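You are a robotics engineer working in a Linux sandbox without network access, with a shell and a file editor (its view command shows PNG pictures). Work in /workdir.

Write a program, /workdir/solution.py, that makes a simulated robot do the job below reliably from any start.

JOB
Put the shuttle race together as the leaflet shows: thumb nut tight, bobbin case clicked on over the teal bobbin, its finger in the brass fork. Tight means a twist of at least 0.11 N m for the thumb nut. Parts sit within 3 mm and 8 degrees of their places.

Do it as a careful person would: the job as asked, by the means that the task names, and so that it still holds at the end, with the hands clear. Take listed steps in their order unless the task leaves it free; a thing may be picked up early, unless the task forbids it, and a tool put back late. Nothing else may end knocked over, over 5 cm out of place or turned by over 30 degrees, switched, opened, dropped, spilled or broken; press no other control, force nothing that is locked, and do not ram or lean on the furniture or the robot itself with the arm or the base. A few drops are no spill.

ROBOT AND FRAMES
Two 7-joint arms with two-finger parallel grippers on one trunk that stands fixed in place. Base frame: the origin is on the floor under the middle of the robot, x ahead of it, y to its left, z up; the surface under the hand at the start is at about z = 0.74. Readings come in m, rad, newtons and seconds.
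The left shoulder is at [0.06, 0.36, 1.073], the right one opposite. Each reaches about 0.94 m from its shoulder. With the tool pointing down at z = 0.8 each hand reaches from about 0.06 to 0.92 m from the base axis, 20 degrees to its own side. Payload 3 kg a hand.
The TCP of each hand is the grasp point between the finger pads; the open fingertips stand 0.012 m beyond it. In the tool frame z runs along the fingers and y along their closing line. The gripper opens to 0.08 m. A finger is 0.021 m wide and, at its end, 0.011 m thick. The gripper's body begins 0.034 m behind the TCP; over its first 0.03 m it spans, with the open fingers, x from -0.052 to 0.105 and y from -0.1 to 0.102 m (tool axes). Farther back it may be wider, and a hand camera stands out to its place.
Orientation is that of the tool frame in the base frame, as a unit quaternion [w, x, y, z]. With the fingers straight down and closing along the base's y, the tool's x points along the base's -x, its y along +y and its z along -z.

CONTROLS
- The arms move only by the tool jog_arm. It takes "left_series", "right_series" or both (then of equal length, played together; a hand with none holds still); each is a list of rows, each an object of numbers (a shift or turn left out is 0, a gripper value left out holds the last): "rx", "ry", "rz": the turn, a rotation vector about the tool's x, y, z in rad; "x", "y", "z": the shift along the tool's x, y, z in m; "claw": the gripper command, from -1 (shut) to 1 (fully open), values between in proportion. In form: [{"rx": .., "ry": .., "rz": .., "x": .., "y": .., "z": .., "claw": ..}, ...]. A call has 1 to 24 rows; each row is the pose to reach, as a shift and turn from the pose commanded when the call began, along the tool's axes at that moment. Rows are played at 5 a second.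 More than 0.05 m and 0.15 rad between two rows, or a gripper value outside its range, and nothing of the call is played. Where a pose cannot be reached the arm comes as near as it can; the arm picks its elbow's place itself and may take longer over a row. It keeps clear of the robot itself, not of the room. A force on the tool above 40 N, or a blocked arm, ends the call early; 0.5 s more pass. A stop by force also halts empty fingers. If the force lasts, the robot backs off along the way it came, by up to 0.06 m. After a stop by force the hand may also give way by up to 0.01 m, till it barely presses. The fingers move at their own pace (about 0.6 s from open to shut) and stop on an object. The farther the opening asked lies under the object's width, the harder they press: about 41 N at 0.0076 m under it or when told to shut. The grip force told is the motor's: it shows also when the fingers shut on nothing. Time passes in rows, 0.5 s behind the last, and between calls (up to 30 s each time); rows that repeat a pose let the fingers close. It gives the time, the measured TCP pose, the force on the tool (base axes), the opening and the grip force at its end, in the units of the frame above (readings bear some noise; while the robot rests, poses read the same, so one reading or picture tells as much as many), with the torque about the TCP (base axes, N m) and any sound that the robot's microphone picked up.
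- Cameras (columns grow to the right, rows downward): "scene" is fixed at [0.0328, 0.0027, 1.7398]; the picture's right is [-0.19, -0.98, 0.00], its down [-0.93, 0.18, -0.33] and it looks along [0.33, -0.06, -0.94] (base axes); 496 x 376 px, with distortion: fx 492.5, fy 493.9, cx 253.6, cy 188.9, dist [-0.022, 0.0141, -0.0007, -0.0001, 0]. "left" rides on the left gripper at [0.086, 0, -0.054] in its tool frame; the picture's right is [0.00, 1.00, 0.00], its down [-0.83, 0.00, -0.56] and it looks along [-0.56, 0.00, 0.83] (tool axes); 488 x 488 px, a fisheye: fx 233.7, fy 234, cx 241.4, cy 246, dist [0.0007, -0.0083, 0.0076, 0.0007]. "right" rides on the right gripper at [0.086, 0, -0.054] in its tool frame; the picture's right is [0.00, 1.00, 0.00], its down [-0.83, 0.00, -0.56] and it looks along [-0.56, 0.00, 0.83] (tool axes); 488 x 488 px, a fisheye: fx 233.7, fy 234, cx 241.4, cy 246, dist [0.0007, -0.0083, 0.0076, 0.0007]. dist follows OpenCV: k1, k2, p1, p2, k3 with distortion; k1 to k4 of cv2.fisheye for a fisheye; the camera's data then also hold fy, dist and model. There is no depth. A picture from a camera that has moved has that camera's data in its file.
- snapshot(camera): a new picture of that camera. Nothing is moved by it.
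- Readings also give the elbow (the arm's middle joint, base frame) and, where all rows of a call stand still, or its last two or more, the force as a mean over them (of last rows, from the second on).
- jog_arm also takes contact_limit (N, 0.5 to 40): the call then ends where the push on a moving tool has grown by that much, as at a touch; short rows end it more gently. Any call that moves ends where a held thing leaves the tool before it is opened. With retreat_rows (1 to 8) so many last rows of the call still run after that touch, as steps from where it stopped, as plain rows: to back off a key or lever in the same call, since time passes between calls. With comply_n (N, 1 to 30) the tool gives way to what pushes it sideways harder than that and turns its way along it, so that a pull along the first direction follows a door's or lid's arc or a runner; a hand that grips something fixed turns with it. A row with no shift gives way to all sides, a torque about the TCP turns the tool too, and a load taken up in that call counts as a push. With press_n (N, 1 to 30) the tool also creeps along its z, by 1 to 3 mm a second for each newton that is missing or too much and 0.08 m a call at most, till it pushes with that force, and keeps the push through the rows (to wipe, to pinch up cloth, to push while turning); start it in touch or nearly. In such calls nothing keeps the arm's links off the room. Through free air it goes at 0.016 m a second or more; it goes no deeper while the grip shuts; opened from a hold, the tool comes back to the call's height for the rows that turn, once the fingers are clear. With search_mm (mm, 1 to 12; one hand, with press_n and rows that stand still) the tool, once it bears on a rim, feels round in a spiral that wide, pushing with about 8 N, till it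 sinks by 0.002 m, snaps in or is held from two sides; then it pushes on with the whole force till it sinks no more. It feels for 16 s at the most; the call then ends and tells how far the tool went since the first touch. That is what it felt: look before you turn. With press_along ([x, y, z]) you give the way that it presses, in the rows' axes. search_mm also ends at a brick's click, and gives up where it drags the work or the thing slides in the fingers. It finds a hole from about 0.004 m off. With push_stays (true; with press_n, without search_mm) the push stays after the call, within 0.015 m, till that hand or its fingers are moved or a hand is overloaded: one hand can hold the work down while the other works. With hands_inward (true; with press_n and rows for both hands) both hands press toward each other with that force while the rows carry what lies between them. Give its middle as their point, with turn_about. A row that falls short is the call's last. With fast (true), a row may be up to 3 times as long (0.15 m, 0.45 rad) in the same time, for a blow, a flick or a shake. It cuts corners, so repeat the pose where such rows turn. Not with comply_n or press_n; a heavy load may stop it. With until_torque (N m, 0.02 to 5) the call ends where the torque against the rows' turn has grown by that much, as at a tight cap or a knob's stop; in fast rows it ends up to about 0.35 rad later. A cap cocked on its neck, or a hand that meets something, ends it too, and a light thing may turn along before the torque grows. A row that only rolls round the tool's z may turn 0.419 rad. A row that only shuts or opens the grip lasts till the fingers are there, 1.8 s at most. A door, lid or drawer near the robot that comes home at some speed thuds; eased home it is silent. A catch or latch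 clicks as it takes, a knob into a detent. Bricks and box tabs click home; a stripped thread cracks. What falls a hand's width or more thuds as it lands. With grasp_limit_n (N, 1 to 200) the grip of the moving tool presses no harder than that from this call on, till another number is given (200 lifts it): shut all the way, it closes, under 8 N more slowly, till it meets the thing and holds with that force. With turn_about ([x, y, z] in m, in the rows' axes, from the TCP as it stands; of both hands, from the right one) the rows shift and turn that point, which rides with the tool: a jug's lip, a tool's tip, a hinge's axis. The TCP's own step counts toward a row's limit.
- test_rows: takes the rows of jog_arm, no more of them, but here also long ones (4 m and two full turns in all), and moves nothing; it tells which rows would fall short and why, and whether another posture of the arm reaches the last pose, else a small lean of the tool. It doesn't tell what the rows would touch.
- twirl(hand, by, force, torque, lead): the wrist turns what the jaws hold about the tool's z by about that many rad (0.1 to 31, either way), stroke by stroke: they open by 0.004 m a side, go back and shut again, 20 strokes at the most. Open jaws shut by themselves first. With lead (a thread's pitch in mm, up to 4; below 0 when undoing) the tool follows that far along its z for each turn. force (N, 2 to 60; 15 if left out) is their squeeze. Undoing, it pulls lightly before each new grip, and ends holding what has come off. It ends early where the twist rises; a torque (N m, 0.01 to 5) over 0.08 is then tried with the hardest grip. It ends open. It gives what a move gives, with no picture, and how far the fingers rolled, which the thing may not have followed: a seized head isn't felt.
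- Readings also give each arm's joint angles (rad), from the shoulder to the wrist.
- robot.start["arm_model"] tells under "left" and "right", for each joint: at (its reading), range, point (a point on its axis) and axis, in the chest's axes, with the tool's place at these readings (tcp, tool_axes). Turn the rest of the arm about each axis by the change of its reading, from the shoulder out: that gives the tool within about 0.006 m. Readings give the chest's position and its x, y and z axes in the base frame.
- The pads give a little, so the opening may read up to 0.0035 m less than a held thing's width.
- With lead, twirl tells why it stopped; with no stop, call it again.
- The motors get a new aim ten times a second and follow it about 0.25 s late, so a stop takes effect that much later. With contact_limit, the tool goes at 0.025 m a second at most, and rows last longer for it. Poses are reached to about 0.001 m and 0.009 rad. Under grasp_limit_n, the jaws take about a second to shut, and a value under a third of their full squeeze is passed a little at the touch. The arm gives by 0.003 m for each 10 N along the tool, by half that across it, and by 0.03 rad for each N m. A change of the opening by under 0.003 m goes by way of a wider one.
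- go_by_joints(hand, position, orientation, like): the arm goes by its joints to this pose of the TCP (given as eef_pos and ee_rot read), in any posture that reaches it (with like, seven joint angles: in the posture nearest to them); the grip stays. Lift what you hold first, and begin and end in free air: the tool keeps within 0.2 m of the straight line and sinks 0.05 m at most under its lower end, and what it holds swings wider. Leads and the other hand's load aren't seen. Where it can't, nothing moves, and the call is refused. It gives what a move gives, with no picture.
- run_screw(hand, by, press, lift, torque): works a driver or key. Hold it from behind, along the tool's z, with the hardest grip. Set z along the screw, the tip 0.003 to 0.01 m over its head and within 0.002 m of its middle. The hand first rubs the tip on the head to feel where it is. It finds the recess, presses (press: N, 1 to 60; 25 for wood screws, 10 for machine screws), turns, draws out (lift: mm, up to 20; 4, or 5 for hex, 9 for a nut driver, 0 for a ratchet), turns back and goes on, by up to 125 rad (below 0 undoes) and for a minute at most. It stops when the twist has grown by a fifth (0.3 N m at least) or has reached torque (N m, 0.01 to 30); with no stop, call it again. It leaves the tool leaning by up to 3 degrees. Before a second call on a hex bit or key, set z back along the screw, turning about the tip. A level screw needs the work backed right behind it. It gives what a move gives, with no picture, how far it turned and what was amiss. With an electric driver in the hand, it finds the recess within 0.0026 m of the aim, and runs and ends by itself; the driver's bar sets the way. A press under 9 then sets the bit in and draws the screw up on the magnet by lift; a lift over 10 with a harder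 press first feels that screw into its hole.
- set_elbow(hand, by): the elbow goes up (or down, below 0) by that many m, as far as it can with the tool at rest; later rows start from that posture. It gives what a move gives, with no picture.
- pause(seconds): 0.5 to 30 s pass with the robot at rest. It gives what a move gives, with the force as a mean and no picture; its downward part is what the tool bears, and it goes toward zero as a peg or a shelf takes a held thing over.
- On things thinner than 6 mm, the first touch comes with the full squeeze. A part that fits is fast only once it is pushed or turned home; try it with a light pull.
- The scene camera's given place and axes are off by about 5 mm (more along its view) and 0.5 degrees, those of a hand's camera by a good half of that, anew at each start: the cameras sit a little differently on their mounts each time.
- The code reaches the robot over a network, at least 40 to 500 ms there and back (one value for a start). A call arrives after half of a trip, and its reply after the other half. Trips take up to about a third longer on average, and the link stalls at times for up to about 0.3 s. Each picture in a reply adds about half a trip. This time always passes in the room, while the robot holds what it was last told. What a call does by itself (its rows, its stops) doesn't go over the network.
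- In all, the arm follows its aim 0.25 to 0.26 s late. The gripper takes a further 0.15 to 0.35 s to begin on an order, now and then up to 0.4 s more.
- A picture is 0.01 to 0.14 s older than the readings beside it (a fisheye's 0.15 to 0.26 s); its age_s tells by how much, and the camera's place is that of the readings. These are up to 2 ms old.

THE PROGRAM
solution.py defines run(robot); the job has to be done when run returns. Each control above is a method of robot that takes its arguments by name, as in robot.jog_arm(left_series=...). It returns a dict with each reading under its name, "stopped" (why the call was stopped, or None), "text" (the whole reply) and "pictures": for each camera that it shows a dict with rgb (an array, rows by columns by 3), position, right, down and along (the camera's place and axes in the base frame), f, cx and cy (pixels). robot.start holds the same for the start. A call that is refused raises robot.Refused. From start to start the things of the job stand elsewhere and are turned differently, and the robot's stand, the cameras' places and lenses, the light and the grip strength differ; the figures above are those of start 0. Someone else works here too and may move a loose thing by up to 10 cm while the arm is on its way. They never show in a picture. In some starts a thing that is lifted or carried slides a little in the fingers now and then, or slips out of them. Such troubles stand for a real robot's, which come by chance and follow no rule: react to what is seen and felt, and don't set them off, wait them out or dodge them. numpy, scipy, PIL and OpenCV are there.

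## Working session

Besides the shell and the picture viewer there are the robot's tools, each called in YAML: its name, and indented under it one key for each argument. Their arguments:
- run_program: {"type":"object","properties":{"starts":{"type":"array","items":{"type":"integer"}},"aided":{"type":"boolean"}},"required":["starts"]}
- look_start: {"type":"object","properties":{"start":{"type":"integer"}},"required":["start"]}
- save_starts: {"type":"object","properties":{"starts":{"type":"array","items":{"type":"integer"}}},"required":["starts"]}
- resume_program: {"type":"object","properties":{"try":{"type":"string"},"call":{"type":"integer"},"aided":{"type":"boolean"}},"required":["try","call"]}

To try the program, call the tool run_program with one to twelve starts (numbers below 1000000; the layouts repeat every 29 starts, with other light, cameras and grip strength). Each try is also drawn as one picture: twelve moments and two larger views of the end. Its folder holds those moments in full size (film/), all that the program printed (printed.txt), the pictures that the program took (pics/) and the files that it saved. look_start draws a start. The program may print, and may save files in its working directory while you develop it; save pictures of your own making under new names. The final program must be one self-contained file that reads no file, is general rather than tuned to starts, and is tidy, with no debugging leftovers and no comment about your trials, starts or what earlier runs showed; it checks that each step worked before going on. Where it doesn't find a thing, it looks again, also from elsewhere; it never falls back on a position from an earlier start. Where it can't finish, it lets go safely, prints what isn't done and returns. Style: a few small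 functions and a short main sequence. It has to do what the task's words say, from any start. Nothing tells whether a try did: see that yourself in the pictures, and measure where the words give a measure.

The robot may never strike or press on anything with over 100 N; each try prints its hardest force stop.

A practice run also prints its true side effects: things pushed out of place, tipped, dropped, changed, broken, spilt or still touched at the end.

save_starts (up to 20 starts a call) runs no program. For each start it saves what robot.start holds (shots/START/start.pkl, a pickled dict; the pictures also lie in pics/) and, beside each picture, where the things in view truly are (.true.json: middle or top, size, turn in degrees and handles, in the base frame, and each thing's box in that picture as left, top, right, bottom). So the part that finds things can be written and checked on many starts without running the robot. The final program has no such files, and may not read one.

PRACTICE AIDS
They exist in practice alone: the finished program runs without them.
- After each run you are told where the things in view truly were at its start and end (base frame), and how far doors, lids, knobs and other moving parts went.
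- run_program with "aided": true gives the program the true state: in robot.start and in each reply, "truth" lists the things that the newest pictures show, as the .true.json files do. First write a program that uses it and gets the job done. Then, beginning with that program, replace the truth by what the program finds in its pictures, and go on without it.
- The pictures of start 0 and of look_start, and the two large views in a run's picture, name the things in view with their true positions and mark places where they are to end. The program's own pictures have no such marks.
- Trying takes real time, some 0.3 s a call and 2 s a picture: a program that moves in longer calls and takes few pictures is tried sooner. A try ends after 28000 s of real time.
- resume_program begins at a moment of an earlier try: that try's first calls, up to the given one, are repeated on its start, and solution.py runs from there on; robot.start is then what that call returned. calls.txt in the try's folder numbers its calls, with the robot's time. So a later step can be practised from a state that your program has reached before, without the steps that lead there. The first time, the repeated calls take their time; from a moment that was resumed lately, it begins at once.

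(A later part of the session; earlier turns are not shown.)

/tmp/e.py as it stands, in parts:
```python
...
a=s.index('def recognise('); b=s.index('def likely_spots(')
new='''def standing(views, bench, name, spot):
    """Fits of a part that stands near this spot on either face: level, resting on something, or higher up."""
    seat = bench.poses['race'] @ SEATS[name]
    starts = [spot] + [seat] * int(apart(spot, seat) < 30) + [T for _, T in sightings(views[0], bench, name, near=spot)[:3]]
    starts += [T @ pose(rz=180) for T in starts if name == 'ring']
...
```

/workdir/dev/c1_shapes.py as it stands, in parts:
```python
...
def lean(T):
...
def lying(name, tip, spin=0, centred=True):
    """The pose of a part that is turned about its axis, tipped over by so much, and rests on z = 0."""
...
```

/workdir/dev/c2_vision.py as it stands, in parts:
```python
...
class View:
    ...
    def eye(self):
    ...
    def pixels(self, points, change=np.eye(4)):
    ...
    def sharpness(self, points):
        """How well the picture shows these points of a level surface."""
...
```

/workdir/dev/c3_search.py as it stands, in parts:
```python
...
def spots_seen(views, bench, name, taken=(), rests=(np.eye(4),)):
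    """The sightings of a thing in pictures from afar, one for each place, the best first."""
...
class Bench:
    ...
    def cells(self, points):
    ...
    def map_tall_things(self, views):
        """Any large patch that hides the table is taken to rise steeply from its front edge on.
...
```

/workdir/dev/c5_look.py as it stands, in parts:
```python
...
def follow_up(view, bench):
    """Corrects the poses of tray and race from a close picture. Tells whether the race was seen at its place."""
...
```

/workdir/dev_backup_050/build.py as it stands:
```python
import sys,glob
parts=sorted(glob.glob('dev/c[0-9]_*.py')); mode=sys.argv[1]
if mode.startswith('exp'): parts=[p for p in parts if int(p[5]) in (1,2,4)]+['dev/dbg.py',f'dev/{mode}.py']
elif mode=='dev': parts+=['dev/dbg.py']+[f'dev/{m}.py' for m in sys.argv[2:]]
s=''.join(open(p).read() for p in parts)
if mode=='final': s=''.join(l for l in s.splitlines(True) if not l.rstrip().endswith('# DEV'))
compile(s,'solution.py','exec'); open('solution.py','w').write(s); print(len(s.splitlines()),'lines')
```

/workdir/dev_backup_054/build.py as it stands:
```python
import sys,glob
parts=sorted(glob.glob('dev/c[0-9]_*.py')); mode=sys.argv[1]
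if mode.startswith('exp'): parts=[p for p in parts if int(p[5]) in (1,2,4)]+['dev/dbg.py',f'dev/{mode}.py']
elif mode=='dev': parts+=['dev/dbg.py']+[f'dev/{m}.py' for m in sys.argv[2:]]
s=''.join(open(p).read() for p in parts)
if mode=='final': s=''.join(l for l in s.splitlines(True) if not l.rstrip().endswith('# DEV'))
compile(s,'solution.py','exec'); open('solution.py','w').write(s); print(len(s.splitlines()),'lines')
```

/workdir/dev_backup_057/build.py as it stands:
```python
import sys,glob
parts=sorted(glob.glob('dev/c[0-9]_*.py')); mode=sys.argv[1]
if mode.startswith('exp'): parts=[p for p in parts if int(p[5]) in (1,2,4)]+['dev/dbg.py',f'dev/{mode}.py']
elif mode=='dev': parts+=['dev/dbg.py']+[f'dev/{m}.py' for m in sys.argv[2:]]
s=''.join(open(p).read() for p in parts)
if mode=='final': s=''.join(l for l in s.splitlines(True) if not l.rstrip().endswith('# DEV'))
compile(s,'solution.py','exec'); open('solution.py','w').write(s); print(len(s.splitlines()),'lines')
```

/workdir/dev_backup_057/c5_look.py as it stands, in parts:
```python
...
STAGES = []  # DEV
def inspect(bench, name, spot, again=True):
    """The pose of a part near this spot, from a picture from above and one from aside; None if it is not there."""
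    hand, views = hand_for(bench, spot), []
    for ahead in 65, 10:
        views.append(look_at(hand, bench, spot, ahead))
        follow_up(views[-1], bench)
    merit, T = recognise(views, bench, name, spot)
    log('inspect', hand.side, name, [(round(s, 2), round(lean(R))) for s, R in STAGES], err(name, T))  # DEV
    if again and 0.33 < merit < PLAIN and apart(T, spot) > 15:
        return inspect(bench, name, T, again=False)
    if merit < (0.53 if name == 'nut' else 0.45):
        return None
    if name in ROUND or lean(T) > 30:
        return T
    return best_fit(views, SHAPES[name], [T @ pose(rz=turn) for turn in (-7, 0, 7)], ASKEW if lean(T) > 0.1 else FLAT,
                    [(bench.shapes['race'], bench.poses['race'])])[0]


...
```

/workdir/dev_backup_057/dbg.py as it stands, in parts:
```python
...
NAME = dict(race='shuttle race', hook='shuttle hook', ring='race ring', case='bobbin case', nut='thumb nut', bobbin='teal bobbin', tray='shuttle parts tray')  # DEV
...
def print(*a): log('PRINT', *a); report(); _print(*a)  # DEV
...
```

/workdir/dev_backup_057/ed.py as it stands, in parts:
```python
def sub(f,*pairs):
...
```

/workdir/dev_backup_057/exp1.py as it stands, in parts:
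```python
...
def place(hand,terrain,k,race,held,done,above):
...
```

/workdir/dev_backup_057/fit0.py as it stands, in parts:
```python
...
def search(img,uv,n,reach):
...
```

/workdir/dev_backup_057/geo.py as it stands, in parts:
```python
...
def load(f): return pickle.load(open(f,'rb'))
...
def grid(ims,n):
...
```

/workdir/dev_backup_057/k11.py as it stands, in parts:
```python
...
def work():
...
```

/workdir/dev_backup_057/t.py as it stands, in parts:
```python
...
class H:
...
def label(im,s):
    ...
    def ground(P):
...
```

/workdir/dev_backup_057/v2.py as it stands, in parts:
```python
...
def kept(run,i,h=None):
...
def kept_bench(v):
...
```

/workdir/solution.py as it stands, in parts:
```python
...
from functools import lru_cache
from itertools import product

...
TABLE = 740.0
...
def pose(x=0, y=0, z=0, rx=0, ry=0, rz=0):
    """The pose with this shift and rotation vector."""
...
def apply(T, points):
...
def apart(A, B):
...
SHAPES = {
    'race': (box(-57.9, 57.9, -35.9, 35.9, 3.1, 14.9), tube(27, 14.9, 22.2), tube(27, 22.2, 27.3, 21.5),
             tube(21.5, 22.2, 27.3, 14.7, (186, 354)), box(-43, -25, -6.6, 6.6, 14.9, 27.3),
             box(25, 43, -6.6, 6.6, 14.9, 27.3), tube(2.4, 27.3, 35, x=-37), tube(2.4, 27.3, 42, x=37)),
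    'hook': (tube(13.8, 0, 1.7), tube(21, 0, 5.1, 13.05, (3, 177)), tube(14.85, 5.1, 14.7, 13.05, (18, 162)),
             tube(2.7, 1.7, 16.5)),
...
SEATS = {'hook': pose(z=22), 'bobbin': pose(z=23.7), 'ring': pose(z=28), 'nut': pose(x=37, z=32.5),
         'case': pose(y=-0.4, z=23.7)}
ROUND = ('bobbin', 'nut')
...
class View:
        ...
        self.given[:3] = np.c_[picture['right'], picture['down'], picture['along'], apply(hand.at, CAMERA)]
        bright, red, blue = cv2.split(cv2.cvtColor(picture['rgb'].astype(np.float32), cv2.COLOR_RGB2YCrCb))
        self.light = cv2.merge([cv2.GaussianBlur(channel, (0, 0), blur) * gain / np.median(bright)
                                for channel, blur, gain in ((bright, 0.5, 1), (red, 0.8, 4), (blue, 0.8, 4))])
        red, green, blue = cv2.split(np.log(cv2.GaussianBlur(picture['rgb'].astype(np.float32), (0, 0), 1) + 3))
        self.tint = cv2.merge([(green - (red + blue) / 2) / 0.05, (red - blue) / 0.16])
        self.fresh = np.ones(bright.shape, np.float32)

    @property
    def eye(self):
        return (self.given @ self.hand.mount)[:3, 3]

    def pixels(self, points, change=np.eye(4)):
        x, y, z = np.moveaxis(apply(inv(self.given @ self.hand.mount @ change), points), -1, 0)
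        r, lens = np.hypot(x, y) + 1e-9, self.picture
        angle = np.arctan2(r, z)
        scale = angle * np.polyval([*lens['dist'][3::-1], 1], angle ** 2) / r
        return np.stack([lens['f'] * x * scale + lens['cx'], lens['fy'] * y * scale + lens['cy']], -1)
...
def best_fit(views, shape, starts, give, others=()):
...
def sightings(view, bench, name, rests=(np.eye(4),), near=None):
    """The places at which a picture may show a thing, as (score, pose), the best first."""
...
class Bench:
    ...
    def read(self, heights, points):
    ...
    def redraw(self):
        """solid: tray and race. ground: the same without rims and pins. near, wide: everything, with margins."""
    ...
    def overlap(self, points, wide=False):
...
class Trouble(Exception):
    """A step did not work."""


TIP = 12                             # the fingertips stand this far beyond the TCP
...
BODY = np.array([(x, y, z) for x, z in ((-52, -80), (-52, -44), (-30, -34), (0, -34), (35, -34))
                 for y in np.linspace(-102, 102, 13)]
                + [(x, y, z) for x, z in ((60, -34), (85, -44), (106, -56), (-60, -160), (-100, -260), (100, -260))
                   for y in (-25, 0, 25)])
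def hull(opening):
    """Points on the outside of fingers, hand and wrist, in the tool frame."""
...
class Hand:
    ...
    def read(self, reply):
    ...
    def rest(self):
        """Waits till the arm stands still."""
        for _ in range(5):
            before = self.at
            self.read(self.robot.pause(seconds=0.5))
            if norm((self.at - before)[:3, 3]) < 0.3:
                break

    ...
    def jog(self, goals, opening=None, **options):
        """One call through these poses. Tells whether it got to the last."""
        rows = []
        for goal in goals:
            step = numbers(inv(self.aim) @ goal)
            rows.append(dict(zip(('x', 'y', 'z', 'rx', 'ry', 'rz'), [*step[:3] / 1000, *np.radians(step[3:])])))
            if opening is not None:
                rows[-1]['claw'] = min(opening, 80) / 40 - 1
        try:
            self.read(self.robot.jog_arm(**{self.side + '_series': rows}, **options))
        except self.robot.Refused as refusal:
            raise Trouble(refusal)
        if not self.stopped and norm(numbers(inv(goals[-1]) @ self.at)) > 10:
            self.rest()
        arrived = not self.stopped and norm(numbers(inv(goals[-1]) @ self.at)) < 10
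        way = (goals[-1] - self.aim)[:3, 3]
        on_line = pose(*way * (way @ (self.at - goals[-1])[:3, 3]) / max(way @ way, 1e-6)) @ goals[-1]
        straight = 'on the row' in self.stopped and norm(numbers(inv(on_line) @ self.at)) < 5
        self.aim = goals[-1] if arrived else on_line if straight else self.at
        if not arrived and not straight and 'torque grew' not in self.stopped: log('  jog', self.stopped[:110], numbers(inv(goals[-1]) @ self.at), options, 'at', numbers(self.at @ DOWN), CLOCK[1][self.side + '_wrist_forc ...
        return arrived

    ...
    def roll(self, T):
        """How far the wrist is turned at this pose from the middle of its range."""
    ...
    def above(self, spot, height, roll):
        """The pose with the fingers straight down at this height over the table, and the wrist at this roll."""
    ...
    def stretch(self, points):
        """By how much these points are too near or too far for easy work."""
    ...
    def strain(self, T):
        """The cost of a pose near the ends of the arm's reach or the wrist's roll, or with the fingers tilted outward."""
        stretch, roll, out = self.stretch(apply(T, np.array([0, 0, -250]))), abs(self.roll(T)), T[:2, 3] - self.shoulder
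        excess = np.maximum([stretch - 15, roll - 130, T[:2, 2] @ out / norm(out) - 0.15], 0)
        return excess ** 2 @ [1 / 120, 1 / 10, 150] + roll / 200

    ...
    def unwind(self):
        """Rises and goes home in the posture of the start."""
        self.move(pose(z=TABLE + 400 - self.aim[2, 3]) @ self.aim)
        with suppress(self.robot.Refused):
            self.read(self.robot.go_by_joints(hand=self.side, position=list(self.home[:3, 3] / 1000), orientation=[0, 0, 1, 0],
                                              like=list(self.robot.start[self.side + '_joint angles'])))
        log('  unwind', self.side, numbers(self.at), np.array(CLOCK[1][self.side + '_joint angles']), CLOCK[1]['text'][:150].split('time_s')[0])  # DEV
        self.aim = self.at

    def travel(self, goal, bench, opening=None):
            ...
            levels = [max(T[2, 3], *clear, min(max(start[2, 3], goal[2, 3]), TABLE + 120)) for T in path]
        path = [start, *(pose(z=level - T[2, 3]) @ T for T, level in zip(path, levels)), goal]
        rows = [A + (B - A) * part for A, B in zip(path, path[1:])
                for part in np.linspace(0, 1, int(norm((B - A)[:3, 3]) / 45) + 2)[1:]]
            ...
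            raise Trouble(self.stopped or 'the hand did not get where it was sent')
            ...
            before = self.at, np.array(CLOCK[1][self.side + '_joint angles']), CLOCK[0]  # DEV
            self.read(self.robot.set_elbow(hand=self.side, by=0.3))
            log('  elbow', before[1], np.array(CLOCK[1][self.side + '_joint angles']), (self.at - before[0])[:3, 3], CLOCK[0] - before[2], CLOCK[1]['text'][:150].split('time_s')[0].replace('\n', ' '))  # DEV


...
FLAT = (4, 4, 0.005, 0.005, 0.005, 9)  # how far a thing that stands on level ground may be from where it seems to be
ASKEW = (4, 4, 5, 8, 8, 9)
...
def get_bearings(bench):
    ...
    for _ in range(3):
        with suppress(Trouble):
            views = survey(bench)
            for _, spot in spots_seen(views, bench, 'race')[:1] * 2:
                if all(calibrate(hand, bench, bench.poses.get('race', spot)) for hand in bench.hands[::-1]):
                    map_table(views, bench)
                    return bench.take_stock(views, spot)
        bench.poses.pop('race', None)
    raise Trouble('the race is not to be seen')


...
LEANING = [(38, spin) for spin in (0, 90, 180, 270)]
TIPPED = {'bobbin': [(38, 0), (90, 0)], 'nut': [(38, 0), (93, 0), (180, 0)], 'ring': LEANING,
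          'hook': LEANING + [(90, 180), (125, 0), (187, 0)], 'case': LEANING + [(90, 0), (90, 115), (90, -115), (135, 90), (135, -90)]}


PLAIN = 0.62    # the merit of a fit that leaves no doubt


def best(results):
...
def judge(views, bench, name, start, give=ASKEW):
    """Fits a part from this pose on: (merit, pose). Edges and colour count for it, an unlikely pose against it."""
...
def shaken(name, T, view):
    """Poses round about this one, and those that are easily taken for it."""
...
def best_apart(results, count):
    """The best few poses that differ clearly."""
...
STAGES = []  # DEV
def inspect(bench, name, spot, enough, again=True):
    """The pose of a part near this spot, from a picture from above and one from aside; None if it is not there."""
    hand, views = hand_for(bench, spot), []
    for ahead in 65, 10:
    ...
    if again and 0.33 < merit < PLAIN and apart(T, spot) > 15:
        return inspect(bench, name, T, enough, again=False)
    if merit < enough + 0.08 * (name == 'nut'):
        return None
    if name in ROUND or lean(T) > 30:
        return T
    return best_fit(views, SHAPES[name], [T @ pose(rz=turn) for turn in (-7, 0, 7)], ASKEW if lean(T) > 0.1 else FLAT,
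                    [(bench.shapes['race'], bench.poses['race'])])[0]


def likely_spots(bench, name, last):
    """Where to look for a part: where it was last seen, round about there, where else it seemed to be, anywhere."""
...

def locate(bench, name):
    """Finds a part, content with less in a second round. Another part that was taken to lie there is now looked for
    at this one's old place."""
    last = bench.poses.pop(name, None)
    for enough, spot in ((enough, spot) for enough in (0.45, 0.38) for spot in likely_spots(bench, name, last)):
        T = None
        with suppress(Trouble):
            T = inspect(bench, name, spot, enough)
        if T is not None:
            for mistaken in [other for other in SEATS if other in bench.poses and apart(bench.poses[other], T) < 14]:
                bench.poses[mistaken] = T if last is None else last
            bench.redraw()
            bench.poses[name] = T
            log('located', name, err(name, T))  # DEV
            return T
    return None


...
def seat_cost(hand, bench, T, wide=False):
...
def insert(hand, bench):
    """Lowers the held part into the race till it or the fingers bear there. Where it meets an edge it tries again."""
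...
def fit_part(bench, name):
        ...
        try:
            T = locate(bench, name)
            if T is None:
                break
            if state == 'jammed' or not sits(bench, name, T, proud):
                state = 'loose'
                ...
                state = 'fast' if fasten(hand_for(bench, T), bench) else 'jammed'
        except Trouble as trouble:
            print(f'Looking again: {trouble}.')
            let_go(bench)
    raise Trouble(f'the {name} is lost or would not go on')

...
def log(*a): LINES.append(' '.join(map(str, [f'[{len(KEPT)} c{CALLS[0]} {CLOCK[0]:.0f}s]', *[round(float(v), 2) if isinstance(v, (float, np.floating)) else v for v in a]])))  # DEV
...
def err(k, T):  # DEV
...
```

```bash
cd /workdir; cat dev/u6.py; cat dev/v2.py; sed -n 160,170p runs/060_start70/log.txt | cut -c1-250
```

```text
from v2 import *
ims=[]
for run in sys.argv[1:]:
    hs={}; views=[]
    last=kept(run,17)
    for i in range(1,9):
        p=load(f'runs/{run}/v{i:03d}.pkl'); 
        q=[x for x in (load(f'runs/{run}/v{j:03d}.pkl') for j in range(17,60)) if x['side']==p['side']]
        q=q[0] if q else load(f'runs/{run}/v016.pkl')
        v=kept(run,i); v.hand.mount=q['mount']; v.hand.table_tint=q['tint']; views.append(v)
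    b=kept_bench(last); b.map_tall_things(views)
    grid_=level_grid((600,-50),(400,650),2); w=[v.sharpness(grid_)**2 for v in views]
    im=(sum(x[...,None]*sample(v.picture['rgb'].astype(np.float32),v.pixels(grid_)) for v,x in zip(views,w))/(sum(w)[...,None]+1e-9)).clip(0,255)
    o=b.open[b.cells(grid_)]; tl=b.tall[b.cells(grid_)]
    im[...,0]=np.where(o>0,im[...,0],255); im[...,2]=np.where(tl>0,255,im[...,2])
    ims.append(label(np.ascontiguousarray(im.astype(np.uint8)[::-1,::-1]),run))
put('view/a.png',grid(ims,2))
from t import *
class R0:
    start={f'{s}_{k}':v for s in('left','right') for k,v in dict(ee_rot=[0,0,1,0],eef_pos=[.5,0,1],gripper_width=.08).items()}
    start.update({'left_joint angles':[0]*7,'right_joint angles':[0]*7,'text':''})
def kept(run,i,h=None):
    p=load(f"runs/{run}/v{i:03d}.pkl"); own=h is None; h=h or H()
    if own: h.mount=p['mount']
    h.at=p['at']; h.width=p['width']; h.table_tint=p['tint']; h.part=p['part']; h.hold=p['hold']; h.side=p['side']; h.bodies=lambda: Hand.bodies(h)
    v=View(p,h); v.bodies=h.bodies(); v.at=p['at']; return v
def kept_bench(v):
    b=Bench(R0); p=v.picture; b.poses=dict(p['poses']); b.shapes=dict(p['shapes']); b.redraw(); return b
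if __name__=='__main__':
    ims=[]; half=float(sys.argv[2])
    for i in sys.argv[3:]:
        v=kept(sys.argv[1],int(i)); ims.append(label(show(v,[],apply(v.hand.at,np.array([0,0,10.])),half,330),i))
    put('view/a.png',grid(ims,4))
def keptp(path,h):
    p=load(path); h.at=p['at']; h.width=p['width']; h.table_tint=p['tint']; h.side=p['side']; return View(p,h)
[70 c333 751s] hover nut 0.53 [-0.25 -0.06  0.18 -0.31  0.15  0.  ]
[71 c339 762s] in hand nut 0.5 [ 0.86 -0.2  -0.99 -0.65 -2.3   0.  ] 18.9 [0.2 0.1 0.9 0.  2.4 0. ]
[71 c339 762s] gripped nut short 2.3 width 18.9 19.4 22.3
[71 c342 784s]   SHORT left [608.2 217.8 807.4] -40.11 [ 0.83  0.71 -0.38  1.92 -0.72  1.03 -0.71] : row 1
[71 c342 784s]   elbow [ 1.05  0.79 -0.62  1.94 -0.52  0.94 -0.83] [ 0.83  0.71 -0.38  1.92 -0.72  1.03 -0.71] [ 0.1 -0.4  0.4] 1.5 
[72 c347 792s] DROP nut edge 52 ('true', array([ -54.3,  128.2,    0. , -160. ]), 180)
[73 c351 798s]    follow race 0.45 [ 0.33 -0.41  0.02] [ 0.9 -0.7  0.   0.   0.   0. ]
[74 c354 802s] inspect left nut [(0.01, 81), (0.3, 59), (0.31, 66), (0.31, 47), (0.31, 47)] [113.1 -31.1  27.9   0.   46.7 180. ]
[77 c364 824s] inspect left nut [(0.22, 0), (0.32, 81), (0.39, 77), (0.39, 77), (0.39, 77)] [-14.7  47.2  12.5   0.   77.3 180. ]
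[79 c371 841s] inspect left nut [(0.19, 0), (0.41, 93), (0.47, 94), (0.47, 94), (0.47, 94)] [-36.3  15.8  12.3  -0.   94.  180. ]
[81 c378 864s] inspect left nut [(0.35, 0), (0.41, 91), (0.41, 91), (0.41, 91), (0.41, 91)] [323.3 191.9  10.6  -0.   90.6 180. ]
```

```bash
cd /workdir; cat > dev/u7.py <<'E'
from v2 import *
run='060_start70'
last=kept(run,17); views=[]
for i in range(1,9):
    p=load(f'runs/{run}/v{i:03d}.pkl')
    q=[x for x in (load(f'runs/{run}/v{j:03d}.pkl') for j in range(17,60)) if x['side']==p['side']]
    q=q[0] if q else load(f'runs/{run}/v016.pkl')
    v=kept(run,i); v.hand.mount=q['mount']; v.hand.table_tint=q['tint']; views.append(v)
v=kept(run,75); b=kept_bench(v); b.map_tall_things(views); b.poses.pop('nut',None); follow_up(v,b)
c=np.array(v.picture['truth'][NAME['nut']]['centre'])*1000
print('true',c,'open',b.open[b.cells(c)],'ground',b.ground[b.cells(c)], 'eye',v.eye, 'sharp',v.sharpness(c), v.pixels(c))
for k,(s,T) in enumerate(spots_seen([v],b,'nut',[],[np.eye(4)]+[lying('nut',90)])): print(k,round(s,2),(T[:3,3]-c).round(),lean(T))
for i in (73,74,76,77,78,79):
    w=kept(run,i); print(i,(w.at[:3,3]).round(), w.pixels(c).round(), np.array(w.picture['truth'][NAME['nut']]['centre'])*1000)
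ims=[label(kept(run,i).picture['rgb'].copy(),str(i)) for i in (75,76,77,78)]
put('view/a.png',grid(ims,2))
E
python3 dev/u7.py
```

```text
true [502. 230. 748.] open 1.0 ground 0.0 eye [ 606.21  319.9  1004.58] sharp 0.8244305432013731 [151.95 184.66]
0 0.87 [3. 8. 2.] 89.99999999999999
1 0.57 [298. 144.   2.] 89.99999999999999
73 [600. 170. 812.] [ 79. 191.] [502. 230. 748.]
74 [612. 222. 811.] [ 88. 238.] [502. 230. 748.]
76 [492. 175. 812.] [243. 163.] [494. 180. 748.]
77 [505. 228. 812.] [238. 248.] [494. 180. 748.]
78 [478. 163. 812.] [285. 141.] [494. 180. 748.]
79 [479. 217. 811.] [284. 238.] [494. 180. 748.]
```

View /workdir/view/a.png

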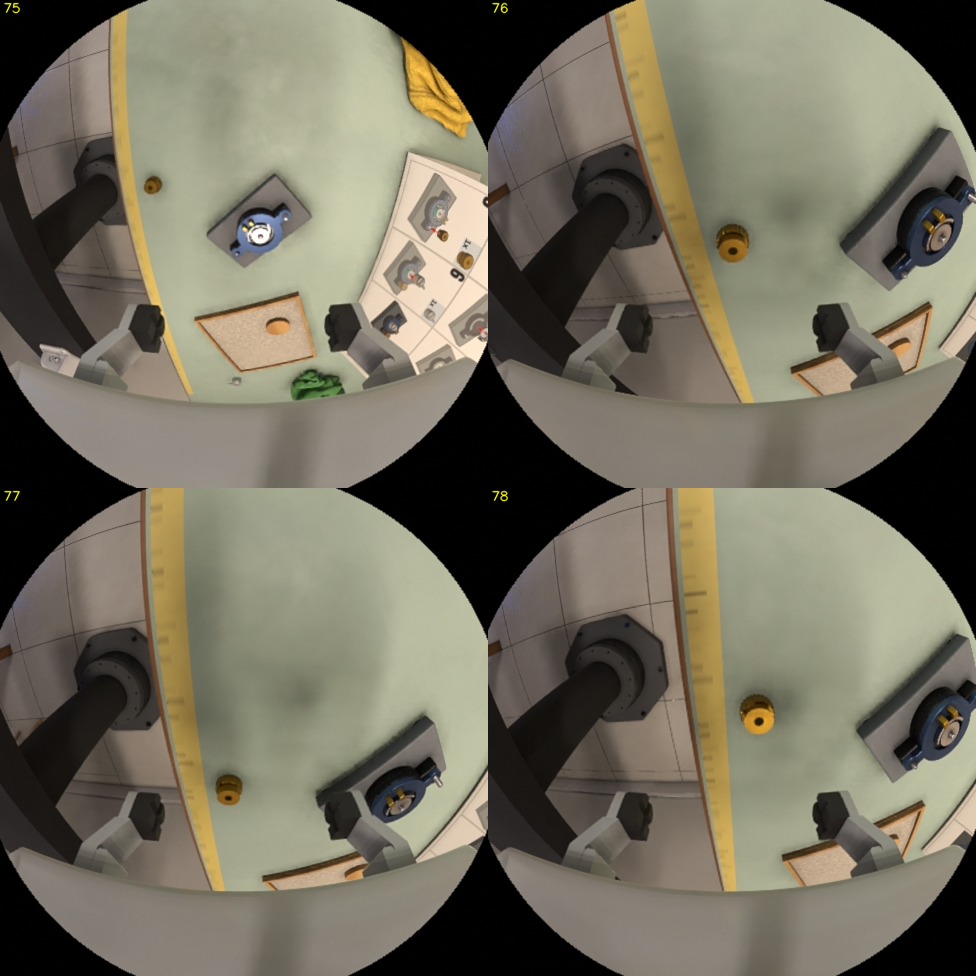

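```bash
cd /workdir; grep -v "follow\|elbow" runs/060_start34/log.txt | sed -n 10,70p | cut -c1-220
```

```text
[14 c56 102s]   SHORT left [448.1 160.7 821.2] 74.13 [ 0.94  0.23 -0.42  2.6   0.27  0.34  0.31] : row 1
[15 c59 104s] race left 0.57 [-1.5  0.6  0.6  0.4  0.2  0. ]
[16 c62 107s] mount [-0.3   0.55  1.03] [-0.43  0.3   0.85 -0.14  0.19 -0.2 ] 0.57 [-0.4  0.2 -0.   0.7  0.   0. ]
[16 c62 107s] tray 0.38 [-4.5  0.2 -0.  -0.2  0.   0. ]
[16 c64 130s]   SHORT left [ 419.7  358.6 1381.1] 44.88 [ 0.57 -0.52 -0.35  1.72 -0.18  1.9   0.2 ] : row 1
[18 c71 140s] inspect right hook [(0.82, 0)] [ 0.1 -0.1  0.   1.4  0.   0. ]
[18 c71 140s] located hook [ 0.1 -0.1  0.   1.3  0.   0. ]
[18 c71 140s] grip right hook [  -3.5    5.    18.5 -145. ] 17.4 cost 2.14 0.15 roll -77.49 lean 0.0
[19 c75 149s] hover hook 0.49 [ 0.39  0.44  0.23 -0.21  0.19 -1.29]
[20 c81 157s] in hand hook 0.41 [ 0.56 -0.04 -0.51 -0.91 -0.66  2.07] 16.7 [-0.2  0.2  0.6 -0.7  1.1  1. ]
[20 c81 157s] gripped hook short 0.8 width 16.7 17.4 9.0
[21 c89 177s] DROP hook table 52 ('true', array([-36.2, 258.1, -11. , -95. ]), 122)
[23 c95 184s] inspect right hook [(0.13, 0), (0.19, 124), (0.21, 124), (0.26, 121), (0.45, 123)] [  0.5   2.3  30.8  -1.1 123.1 122. ]
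[25 c101 204s] inspect right hook [(0.41, 123), (0.41, 123), (0.41, 123), (0.41, 123), (0.41, 123)] [  0.6   2.4  31.3  -1.2 122.8 122. ]
[28 c113 233s] inspect right hook [(0.16, 0), (0.27, 167), (0.27, 167), (0.27, 167), (0.28, 160), (-0.86, 160)] [ 15.5 -77.1  32.4 140.8 159.6 122. ]
[30 c121 258s] inspect right hook [(0.27, 0), (0.29, 128), (0.29, 128), (0.3, 140), (0.31, 132), (-0.65, 132)] [ 29.7 181.7  25.5 -50.1 132.2 122. ]
[32 c129 282s] inspect right hook [(0.17, 0), (0.17, 0), (0.19, 3), (0.19, 4), (0.19, 4)] [-161.   205.7   34.2  -84.7    3.6  122. ]
[34 c137 310s] inspect right hook [(0.06, 0), (0.09, 123), (0.14, 120), (0.14, 120), (0.14, 120)] [  43.9 -170.7   23.3  -25.8  119.7  122. ]
[36 c145 339s] inspect left hook [(0.19, 168), (0.19, 168), (0.21, 167), (0.21, 166), (0.21, 166)] [144.  126.1  28.7 -26.3 165.9 122. ]
[38 c153 365s] inspect left hook [(0.2, 2), (0.2, 2), (0.2, 2), (0.2, 2), (0.2, 2)] [-160.9  206.1   34.   -84.9    2.4  122. ]
[38 c155 388s]   SHORT left [ 605.2  339.1 1025.7] 47.31 [ 0.59  0.05 -0.56  2.14  0.04  0.96  0.01] : row 1
[39 c159 393s]   SHORT left [ 606.9  109.7 1026.3] 69.71 [ 0.89  0.23 -0.48  1.93  0.13  1.02  0.35] : row 1
[41 c167 402s]   SHORT left [396.1 338.4 900.4] 48.43 [ 0.65 -0.27 -0.64  2.79 -0.23  0.76  0.23] : row 1
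[44 c179 420s]   SHORT right [ 396.1 -111.2  902.4] -81.64 [ 0.21 -0.02  0.4   2.56  0.16  0.75  0.48] : row 1
[46 c185 426s] tray 0.61 [-0.3  0.3 -0.   0.1  0.   0. ]
[48 c193 447s] inspect right hook [(0.24, 170), (0.24, 170), (0.27, 169), (0.27, 170), (0.28, 170), (-0.86, 170)] [  9.8 -73.9  32.7 -54.9 170.4 122. ]
[50 c200 471s] inspect right hook [(0.17, 0), (0.17, 0), (0.17, 0), (0.17, 0), (0.17, 0)] [-136.7  241.2   25.3 -136.6    0.   122. ]
[50 c202 490s]   SHORT right [568.2 188.7 810.4] -3.33 [ 0.56  1.    0.37  1.26 -0.38  0.95 -0.55] : row 1
[52 c209 496s] inspect right hook [(0.28, 0), (0.28, 0), (0.28, 0), (0.28, 0), (0.28, 0), (-0.66, 0)] [ 33.9 176.5  11.  116.9   0.  122. ]
[52 c211 517s]   SHORT right [330.7 178.4 810.6] -4.41 [ 0.78  0.59  0.32  2.   -0.31  0.59 -0.5 ] : row 1
[54 c216 521s] inspect right hook [(0.18, 0), (0.18, 0), (0.19, 1), (0.19, 1), (0.19, 1)] [-187.3  162.9   25.8 -124.5    1.1  122. ]
[54 c219 549s]   SHORT left [620.   84.9 836.8] -75.12 [ 0.75  0.58 -0.3   1.92  0.26  0.68 -2.26] : row 1
[55 c223 557s]   SHORT left [685.1 115.1 901.1] 40.04 [ 0.54  0.57 -0.19  1.72  0.13  0.86 -0.16] : row 1
[56 c226 559s] inspect left hook [(0.12, 0), (0.12, 14), (0.13, 17), (0.13, 17), (0.13, 17)] [136.6 177.9  17.8  63.2  16.8 122. ]
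[58 c233 580s] inspect left hook [(0.01, 26), (0.11, 125), (0.13, 122), (0.17, 123), (0.32, 122)] [  0.1   2.9  32.2  -1.8 122.2 122. ]
[61 c244 606s] inspect left hook [(0.19, 161), (0.19, 161), (0.19, 161), (0.2, 155), (0.2, 155), (-0.81, 155)] [ 15.7 -75.5  36.9 141.  155.  122. ]
[63 c250 632s] inspect left hook [(0.3, 4), (0.31, 170), (0.31, 170), (0.31, 170), (0.31, 170), (-0.65, 170)] [ 35.9 171.5  26.2 -60.  170.5 122. ]
[65 c257 665s] inspect left hook [(0.18, 0), (0.18, 0), (0.18, 0), (0.18, 0), (0.18, 0)] [150.8 178.6  11.   67.3   0.  122. ]
[67 c265 698s] inspect right hook [(0.07, 0), (0.07, 145), (0.12, 127), (0.16, 127), (0.16, 127)] [  44.7 -170.7   29.6    4.3  126.9  122. ]
[69 c273 724s] inspect right hook [(0.14, 163), (0.14, 163), (0.28, 166), (0.31, 166), (0.31, 166)] [-158.8  205.4   45.2  -56.8  165.9  122. ]
[77 c306 789s] tray 0.61 [-0.3  0.3 -0.   0.1  0.   0. ]
[79 c313 810s] inspect right hook [(0.19, 166), (0.2, 173), (0.24, 169), (0.26, 169), (0.27, 170), (-0.87, 170)] [ 10.4 -73.6  31.2 -38.2 169.7 122. ]
[81 c320 837s] inspect right hook [(0.27, 0), (0.27, 0), (0.3, 119), (0.3, 119), (0.3, 119), (-0.64, 119)] [ 31.5 181.4  22.6 -58.7 119.1 122. ]
[81 c322 859s]   SHORT right [329.6 177.5 810.7] -4.39 [ 0.82  0.58  0.28  2.01 -0.28  0.59 -0.52] : row 1
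[83 c328 864s] inspect right hook [(0.19, 0), (0.19, 0), (0.19, 0), (0.19, 1), (0.19, 7)] [-188.8  162.2   28.2 -136.8    7.2  122. ]
[85 c335 890s] inspect right hook [(0.16, 0), (0.16, 0), (0.16, 25), (0.16, 25), (0.16, 25)] [-117.9  201.7   32.7 -129.1   24.6  122. ]
[86 c343 932s]   SHORT left [687.7 102.3 900.2] 49.71 [ 0.7   0.62 -0.36  1.68  0.27  0.89 -0.08] : row 1
[87 c346 934s] inspect left hook [(0.16, 0), (0.16, 90), (0.18, 89), (0.18, 88), (0.19, 89)] [157.  121.8  33.  -17.   88.5 122. ]
[87 c346 934s] RESULT hook False 66 ('true', array([-36.2, 258.1, -11. , -95. ]), 122)
```

```bash
cd /workdir; cp -r dev dev_backup_060_tmp 2>/dev/null; mkdir -p dev_backup_060; cp dev/c[0-9]_*.py dev_backup_060/; rm -rf dev_backup_060_tmp; cat dev/ed.py; cat > /tmp/e1.py <<'E'
import sys; sys.path.insert(0,'dev')
from ed import sub
sub('c5',
('''def inspect(bench, name, spot, enough, again=True):
    """The pose of a part near this spot, from a picture from above and one from aside; None if it is not there."""
''','''def inspect(bench, name, spot, again=True):
    """The likeliest pose of a part near this spot, as (merit, pose), from a picture from above and one from aside."""
'''),
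('''        return inspect(bench, name, T, enough, again=False)
    if merit < enough + 0.08 * (name == 'nut'):
        return None
    if name in ROUND or lean(T) > 30:
        return T
    return best_fit(views, SHAPES[name], [T @ pose(rz=turn) for turn in (-7, 0, 7)], ASKEW if lean(T) > 0.1 else FLAT,
                    [(bench.shapes['race'], bench.poses['race'])])[0]
''','''        return inspect(bench, name, T, again=False)
    if name not in ROUND and lean(T) < 30:
        starts, give = [T @ pose(rz=turn) for turn in (-7, 0, 7)], ASKEW if lean(T) > 0.1 else FLAT
        T, _ = best_fit(views, SHAPES[name], starts, give, [(bench.shapes['race'], bench.poses['race'])])
    return merit - 0.09 * (name == 'nut'), T
'''),
('''def locate(bench, name):
    """Finds a part, content with less in a second round. Another part that was taken to lie there is now looked for
    at this one's old place."""
    last = bench.poses.pop(name, None)
    for enough, spot in ((enough, spot) for enough in (0.45, 0.38) for spot in likely_spots(bench, name, last)):
        T = None
        with suppress(Trouble):
            T = inspect(bench, name, spot, enough)
        if T is not None:
            for mistaken in [other for other in SEATS if other in bench.poses and apart(bench.poses[other], T) < 14]:
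                bench.poses[mistaken] = T if last is None else last
            bench.redraw()
            bench.poses[name] = T
            log('located', name, err(name, T))  # DEV
            return T
    return None
''','''def search(bench, name, last):
    """The first good fit at a likely spot, or else the best of all spots if that is a fair one."""
    results = [(0, None)]
    for _ in range(2):
        with suppress(Trouble):
            for spot in likely_spots(bench, name, last):
                with suppress(Trouble):
                    results.append(inspect(bench, name, spot))
                if best(results)[0] > GOOD:
                    break
        if best(results)[0] > FAIR:
            return best(results)[1]
    raise Lost(f'the {name} is not to be seen')


def locate(bench, name):
    """Finds a part. Another part that was taken to lie there is now looked for at this one's old place."""
    last = bench.poses.pop(name, None)
    T = search(bench, name, last)
    for mistaken in [other for other in SEATS if other in bench.poses and apart(bench.poses[other], T) < 14]:
        bench.poses[mistaken] = T if last is None else last
    bench.redraw()
    bench.poses[name] = T
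    log('located', name, err(name, T))  # DEV
    return T
'''),
('''TIPPED = {'bobbin': [(38, 0), (90, 0)], 'nut': [(38, 0), (93, 0), (180, 0)], 'ring': LEANING,
          'hook': LEANING + [(90, 180), (125, 0), (187, 0)], 'case': LEANING + [(90, 0), (90, 115), (90, -115), (135, 90), (135, -90)]}


PLAIN = 0.62    # the merit of a fit that leaves no doubt
''','''TIPPED = {'hook': LEANING + [(90, 180), (125, 0), (187, 0)], 'bobbin': [(38, 0), (90, 0)], 'ring': LEANING,
          'nut': [(38, 0), (93, 0), (180, 0)], 'case': LEANING + [(90, 0), (90, 115), (90, -115), (135, 90), (135, -90)]}
PLAIN, GOOD, FAIR = 0.62, 0.45, 0.38    # the merit of a fit that leaves no, little or some doubt
'''),
)
sub('c4',
('''    """A step did not work."""
''','''    """A step did not work, but may if it is tried again."""


class Lost(Exception):
    """The job cannot go on."""
'''),
('''    @property
    def parked(self):''','''    def call(self, control, **arguments):
        try:
            self.read(getattr(self.robot, control)(**arguments))
        except self.robot.Refused as refusal:
            raise Trouble(refusal) from None

    @property
    def parked(self):'''),
('''            self.read(self.robot.pause(seconds=0.5))
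''','''            self.call('pause', seconds=0.5)
'''),
('''        try:
            self.read(self.robot.jog_arm(**{self.side + '_series': rows}, **options))
        except self.robot.Refused as refusal:
            raise Trouble(refusal)
''','''        self.call('jog_arm', **{self.side + '_series': rows}, **options)
'''),
('''        with suppress(self.robot.Refused):
            self.read(self.robot.go_by_joints(hand=self.side, position=list(self.home[:3, 3] / 1000), orientation=[0, 0, 1, 0],
                                              like=list(self.robot.start[self.side + '_joint angles'])))
''','''        with suppress(Trouble):
            self.call('go_by_joints', hand=self.side, position=list(self.home[:3, 3] / 1000), orientation=[0, 0, 1, 0],
                      like=list(self.robot.start[self.side + '_joint angles']))
'''),
('''            self.read(self.robot.set_elbow(hand=self.side, by=0.3))
''','''            self.call('set_elbow', hand=self.side, by=0.3)
'''),
)
sub('c5',
('''        bench.poses.pop('race', None)
    raise Trouble('the race is not to be seen')''','''        bench.poses.pop('race', None)
    raise Lost('the race is not to be seen')'''))
sub('c6',
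('''            T = locate(bench, name)
            if T is None:
                break
''','''            T = locate(bench, name)
'''),
('''    raise Trouble(f'the {name} is lost or would not go on')''','''    raise Lost(f'the {name} would not go on')'''),
('''    except Trouble as trouble:
        print(f'Gave up: {trouble}. Not fitted: {", ".join(bench.to_fit)}.')''','''    except Exception as reason:
        print(f'Gave up: {reason}. Not fitted: {", ".join(bench.to_fit)}.')
        import traceback; log(traceback.format_exc())  # DEV'''),
)
E
python3 /tmp/e1.py; python3 dev/build.py final; awk 'length>120{print FILENAME":"FNR": "$0}' solution.py
```

```text
def sub(f,*pairs):
    f='dev/'+f if '/' not in f else f
    import glob; f=glob.glob(f+'*')[0]
    s=open(f).read()
    for a,b in pairs:
        assert s.count(a)==1,(f,a,s.count(a))
        s=s.replace(a,b)
    open(f,'w').write(s)
1250 lines
solution.py:470:             return sum(score for score, _ in choice) - sum(apart(A, B) < 18 for A, B in product(places, places) if A is not B)
solution.py:619:         """The cost of a pose near the ends of the arm's reach or the wrist's roll, or with the fingers tilted outward."""
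solution.py:646:         for part in np.linspace(0, 1, int(max(norm(shift) / (20 if self.part else 36), (abs(turn) + norm(tilt)) / 8)) + 2):
solution.py:701:     """A picture with the spot at this x of the tool and so far under the camera, or as near to that as there is room."""
solution.py:790:           'nut': [(38, 0), (93, 0), (180, 0)], 'case': LEANING + [(90, 0), (90, 115), (90, -115), (135, 90), (135, -90)]}
solution.py:842:     starts = [spot] + [seat] * int(apart(spot, seat) < 30) + [T for _, T in sightings(views[0], bench, name, near=spot)[:3]]
solution.py:861:         results += [judge(views, bench, name, start) for T in best_apart(results, 2) for start in shaken(name, T, views[0])]
solution.py:966:     return seat_cost(hand, bench, tool, wide) + 3 * bench.overlap(apply(tool, hull(width + 8)[len(BODY):])) + 12 * missed
solution.py:1040:     _, goal = min(ways, key=lambda way: way[0] + seat_cost(hand, bench, way[1], wide=True) + abs(hand.roll(way[1])) / 30)
solution.py:1061:     for turn, first, x, lift in product(range(0, 360, 90 if lean(T) < 160 else 30), tilts, range(-12, 13, 3), (1.5, 4, 8)):
solution.py:1158:         return hand.above(bench.poses['race'] @ SEATS['nut'], max(nut[2, 3] - TABLE + 7 - turned / 450, 39.5) + TIP, roll)
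```

```bash
cd /workdir; cat > /tmp/e2.py <<'E'
import sys; sys.path.insert(0,'dev')
from ed import sub
sub('c5',
('''        with suppress(Trouble):
            for spot in likely_spots(bench, name, last):
                with suppress(Trouble):
                    results.append(inspect(bench, name, spot))
                if best(results)[0] > GOOD:
                    break
''','''        for spot in likely_spots(bench, name, last):
            with suppress(Trouble):
                results.append(inspect(bench, name, spot))
            if best(results)[0] > GOOD:
                break
'''),
('''    """A picture with the spot at this x of the tool and so far under the camera, or as near to that as there is room."""''',
 '''    """A picture with the spot at this x of the tool and so far under the camera, as nearly as there is room."""'''),
('''TIPPED = {'hook': LEANING + [(90, 180), (125, 0), (187, 0)], 'bobbin': [(38, 0), (90, 0)], 'ring': LEANING,
          'nut': [(38, 0), (93, 0), (180, 0)], 'case': LEANING + [(90, 0), (90, 115), (90, -115), (135, 90), (135, -90)]}
''','''TIPPED = {'hook': LEANING + [(90, 180), (125, 0), (187, 0)],
          'bobbin': [(38, 0), (90, 0)],
          'ring': LEANING,
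          'nut': [(38, 0), (93, 0), (180, 0)],
          'case': LEANING + [(90, 0), (90, 115), (90, -115), (135, 90), (135, -90)]}
'''),
('''    starts = [spot] + [seat] * int(apart(spot, seat) < 30) + [T for _, T in sightings(views[0], bench, name, near=spot)[:3]]
''','''    starts = [spot, seat] if apart(spot, seat) < 30 else [spot]
    starts += [T for _, T in sightings(views[0], bench, name, near=spot)[:3]]
'''),
('''        results += [judge(views, bench, name, start) for T in best_apart(results, 2) for start in shaken(name, T, views[0])]
''','''        starts = [start for T in best_apart(results, 2) for start in shaken(name, T, views[0])]
        results += [judge(views, bench, name, start) for start in starts]
'''),
)
sub('c3',
('''            return sum(score for score, _ in choice) - sum(apart(A, B) < 18 for A, B in product(places, places) if A is not B)
''','''            return sum(score for score, _ in choice) - 2 * sum(apart(A, B) < 18 for A, B in combinations(places, 2))
'''))
sub('c1',('from itertools import product','from itertools import combinations, product'))
sub('c4',
('''        """The cost of a pose near the ends of the arm's reach or the wrist's roll, or with the fingers tilted outward."""''',
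 '''        """The cost of a pose near the end of the arm's reach or the wrist's roll, or with the tool tilted outward."""'''),
('''        stretch, roll, out = self.stretch(apply(T, np.array([0, 0, -250]))), abs(self.roll(T)), T[:2, 3] - self.shoulder
''','''        stretch, roll, out = self.stretch(apply(T, np.array([0, 0, -250]))), abs(self.roll(T)), T[:2, 3] - self.shoulder
'''),
('''        for part in np.linspace(0, 1, int(max(norm(shift) / (20 if self.part else 36), (abs(turn) + norm(tilt)) / 8)) + 2):
''','''        steps = int(max(norm(shift) / (20 if self.part else 36), (abs(turn) + norm(tilt)) / 8))
        for part in np.linspace(0, 1, steps + 2):
'''))
sub('c6',
('''    return seat_cost(hand, bench, tool, wide) + 3 * bench.overlap(apply(tool, hull(width + 8)[len(BODY):])) + 12 * missed
''','''    fingers_overlap = bench.overlap(apply(tool, hull(width + 8)[len(BODY):]))
    return seat_cost(hand, bench, tool, wide) + 3 * fingers_overlap + 12 * missed
'''),
('''    _, goal = min(ways, key=lambda way: way[0] + seat_cost(hand, bench, way[1], wide=True) + abs(hand.roll(way[1])) / 30)
''','''    _, goal = best([(-cost - seat_cost(hand, bench, T, wide=True) - abs(hand.roll(T)) / 30, T) for cost, T in ways])
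'''),
('''    for turn, first, x, lift in product(range(0, 360, 90 if lean(T) < 160 else 30), tilts, range(-12, 13, 3), (1.5, 4, 8)):
''','''    turns = range(0, 360, 90 if lean(T) < 160 else 30)
    for turn, first, x, lift in product(turns, tilts, range(-12, 13, 3), (1.5, 4, 8)):
'''),
('''        return hand.above(bench.poses['race'] @ SEATS['nut'], max(nut[2, 3] - TABLE + 7 - turned / 450, 39.5) + TIP, roll)
''','''        tips = max(nut[2, 3] - TABLE + 7 - turned / 450, 39.5)
        return hand.above(bench.poses['race'] @ SEATS['nut'], tips + TIP, roll)
'''))
E
python3 /tmp/e2.py; python3 dev/build.py final; awk 'length>120{print FILENAME":"FNR": "$0}' solution.py; python3 -m pyflakes solution.py 2>&1 | head; grep -n "log(\|CLOCK\|TRUTH\|STAGES\|DEV" solution.py; python3 dev/build.py dev
```

```text
1258 lines
python3.13: No module named pyflakes
230:        red, green, blue = cv2.split(np.log(cv2.GaussianBlur(picture['rgb'].astype(np.float32), (0, 0), 1) + 3))
1322 lines
```

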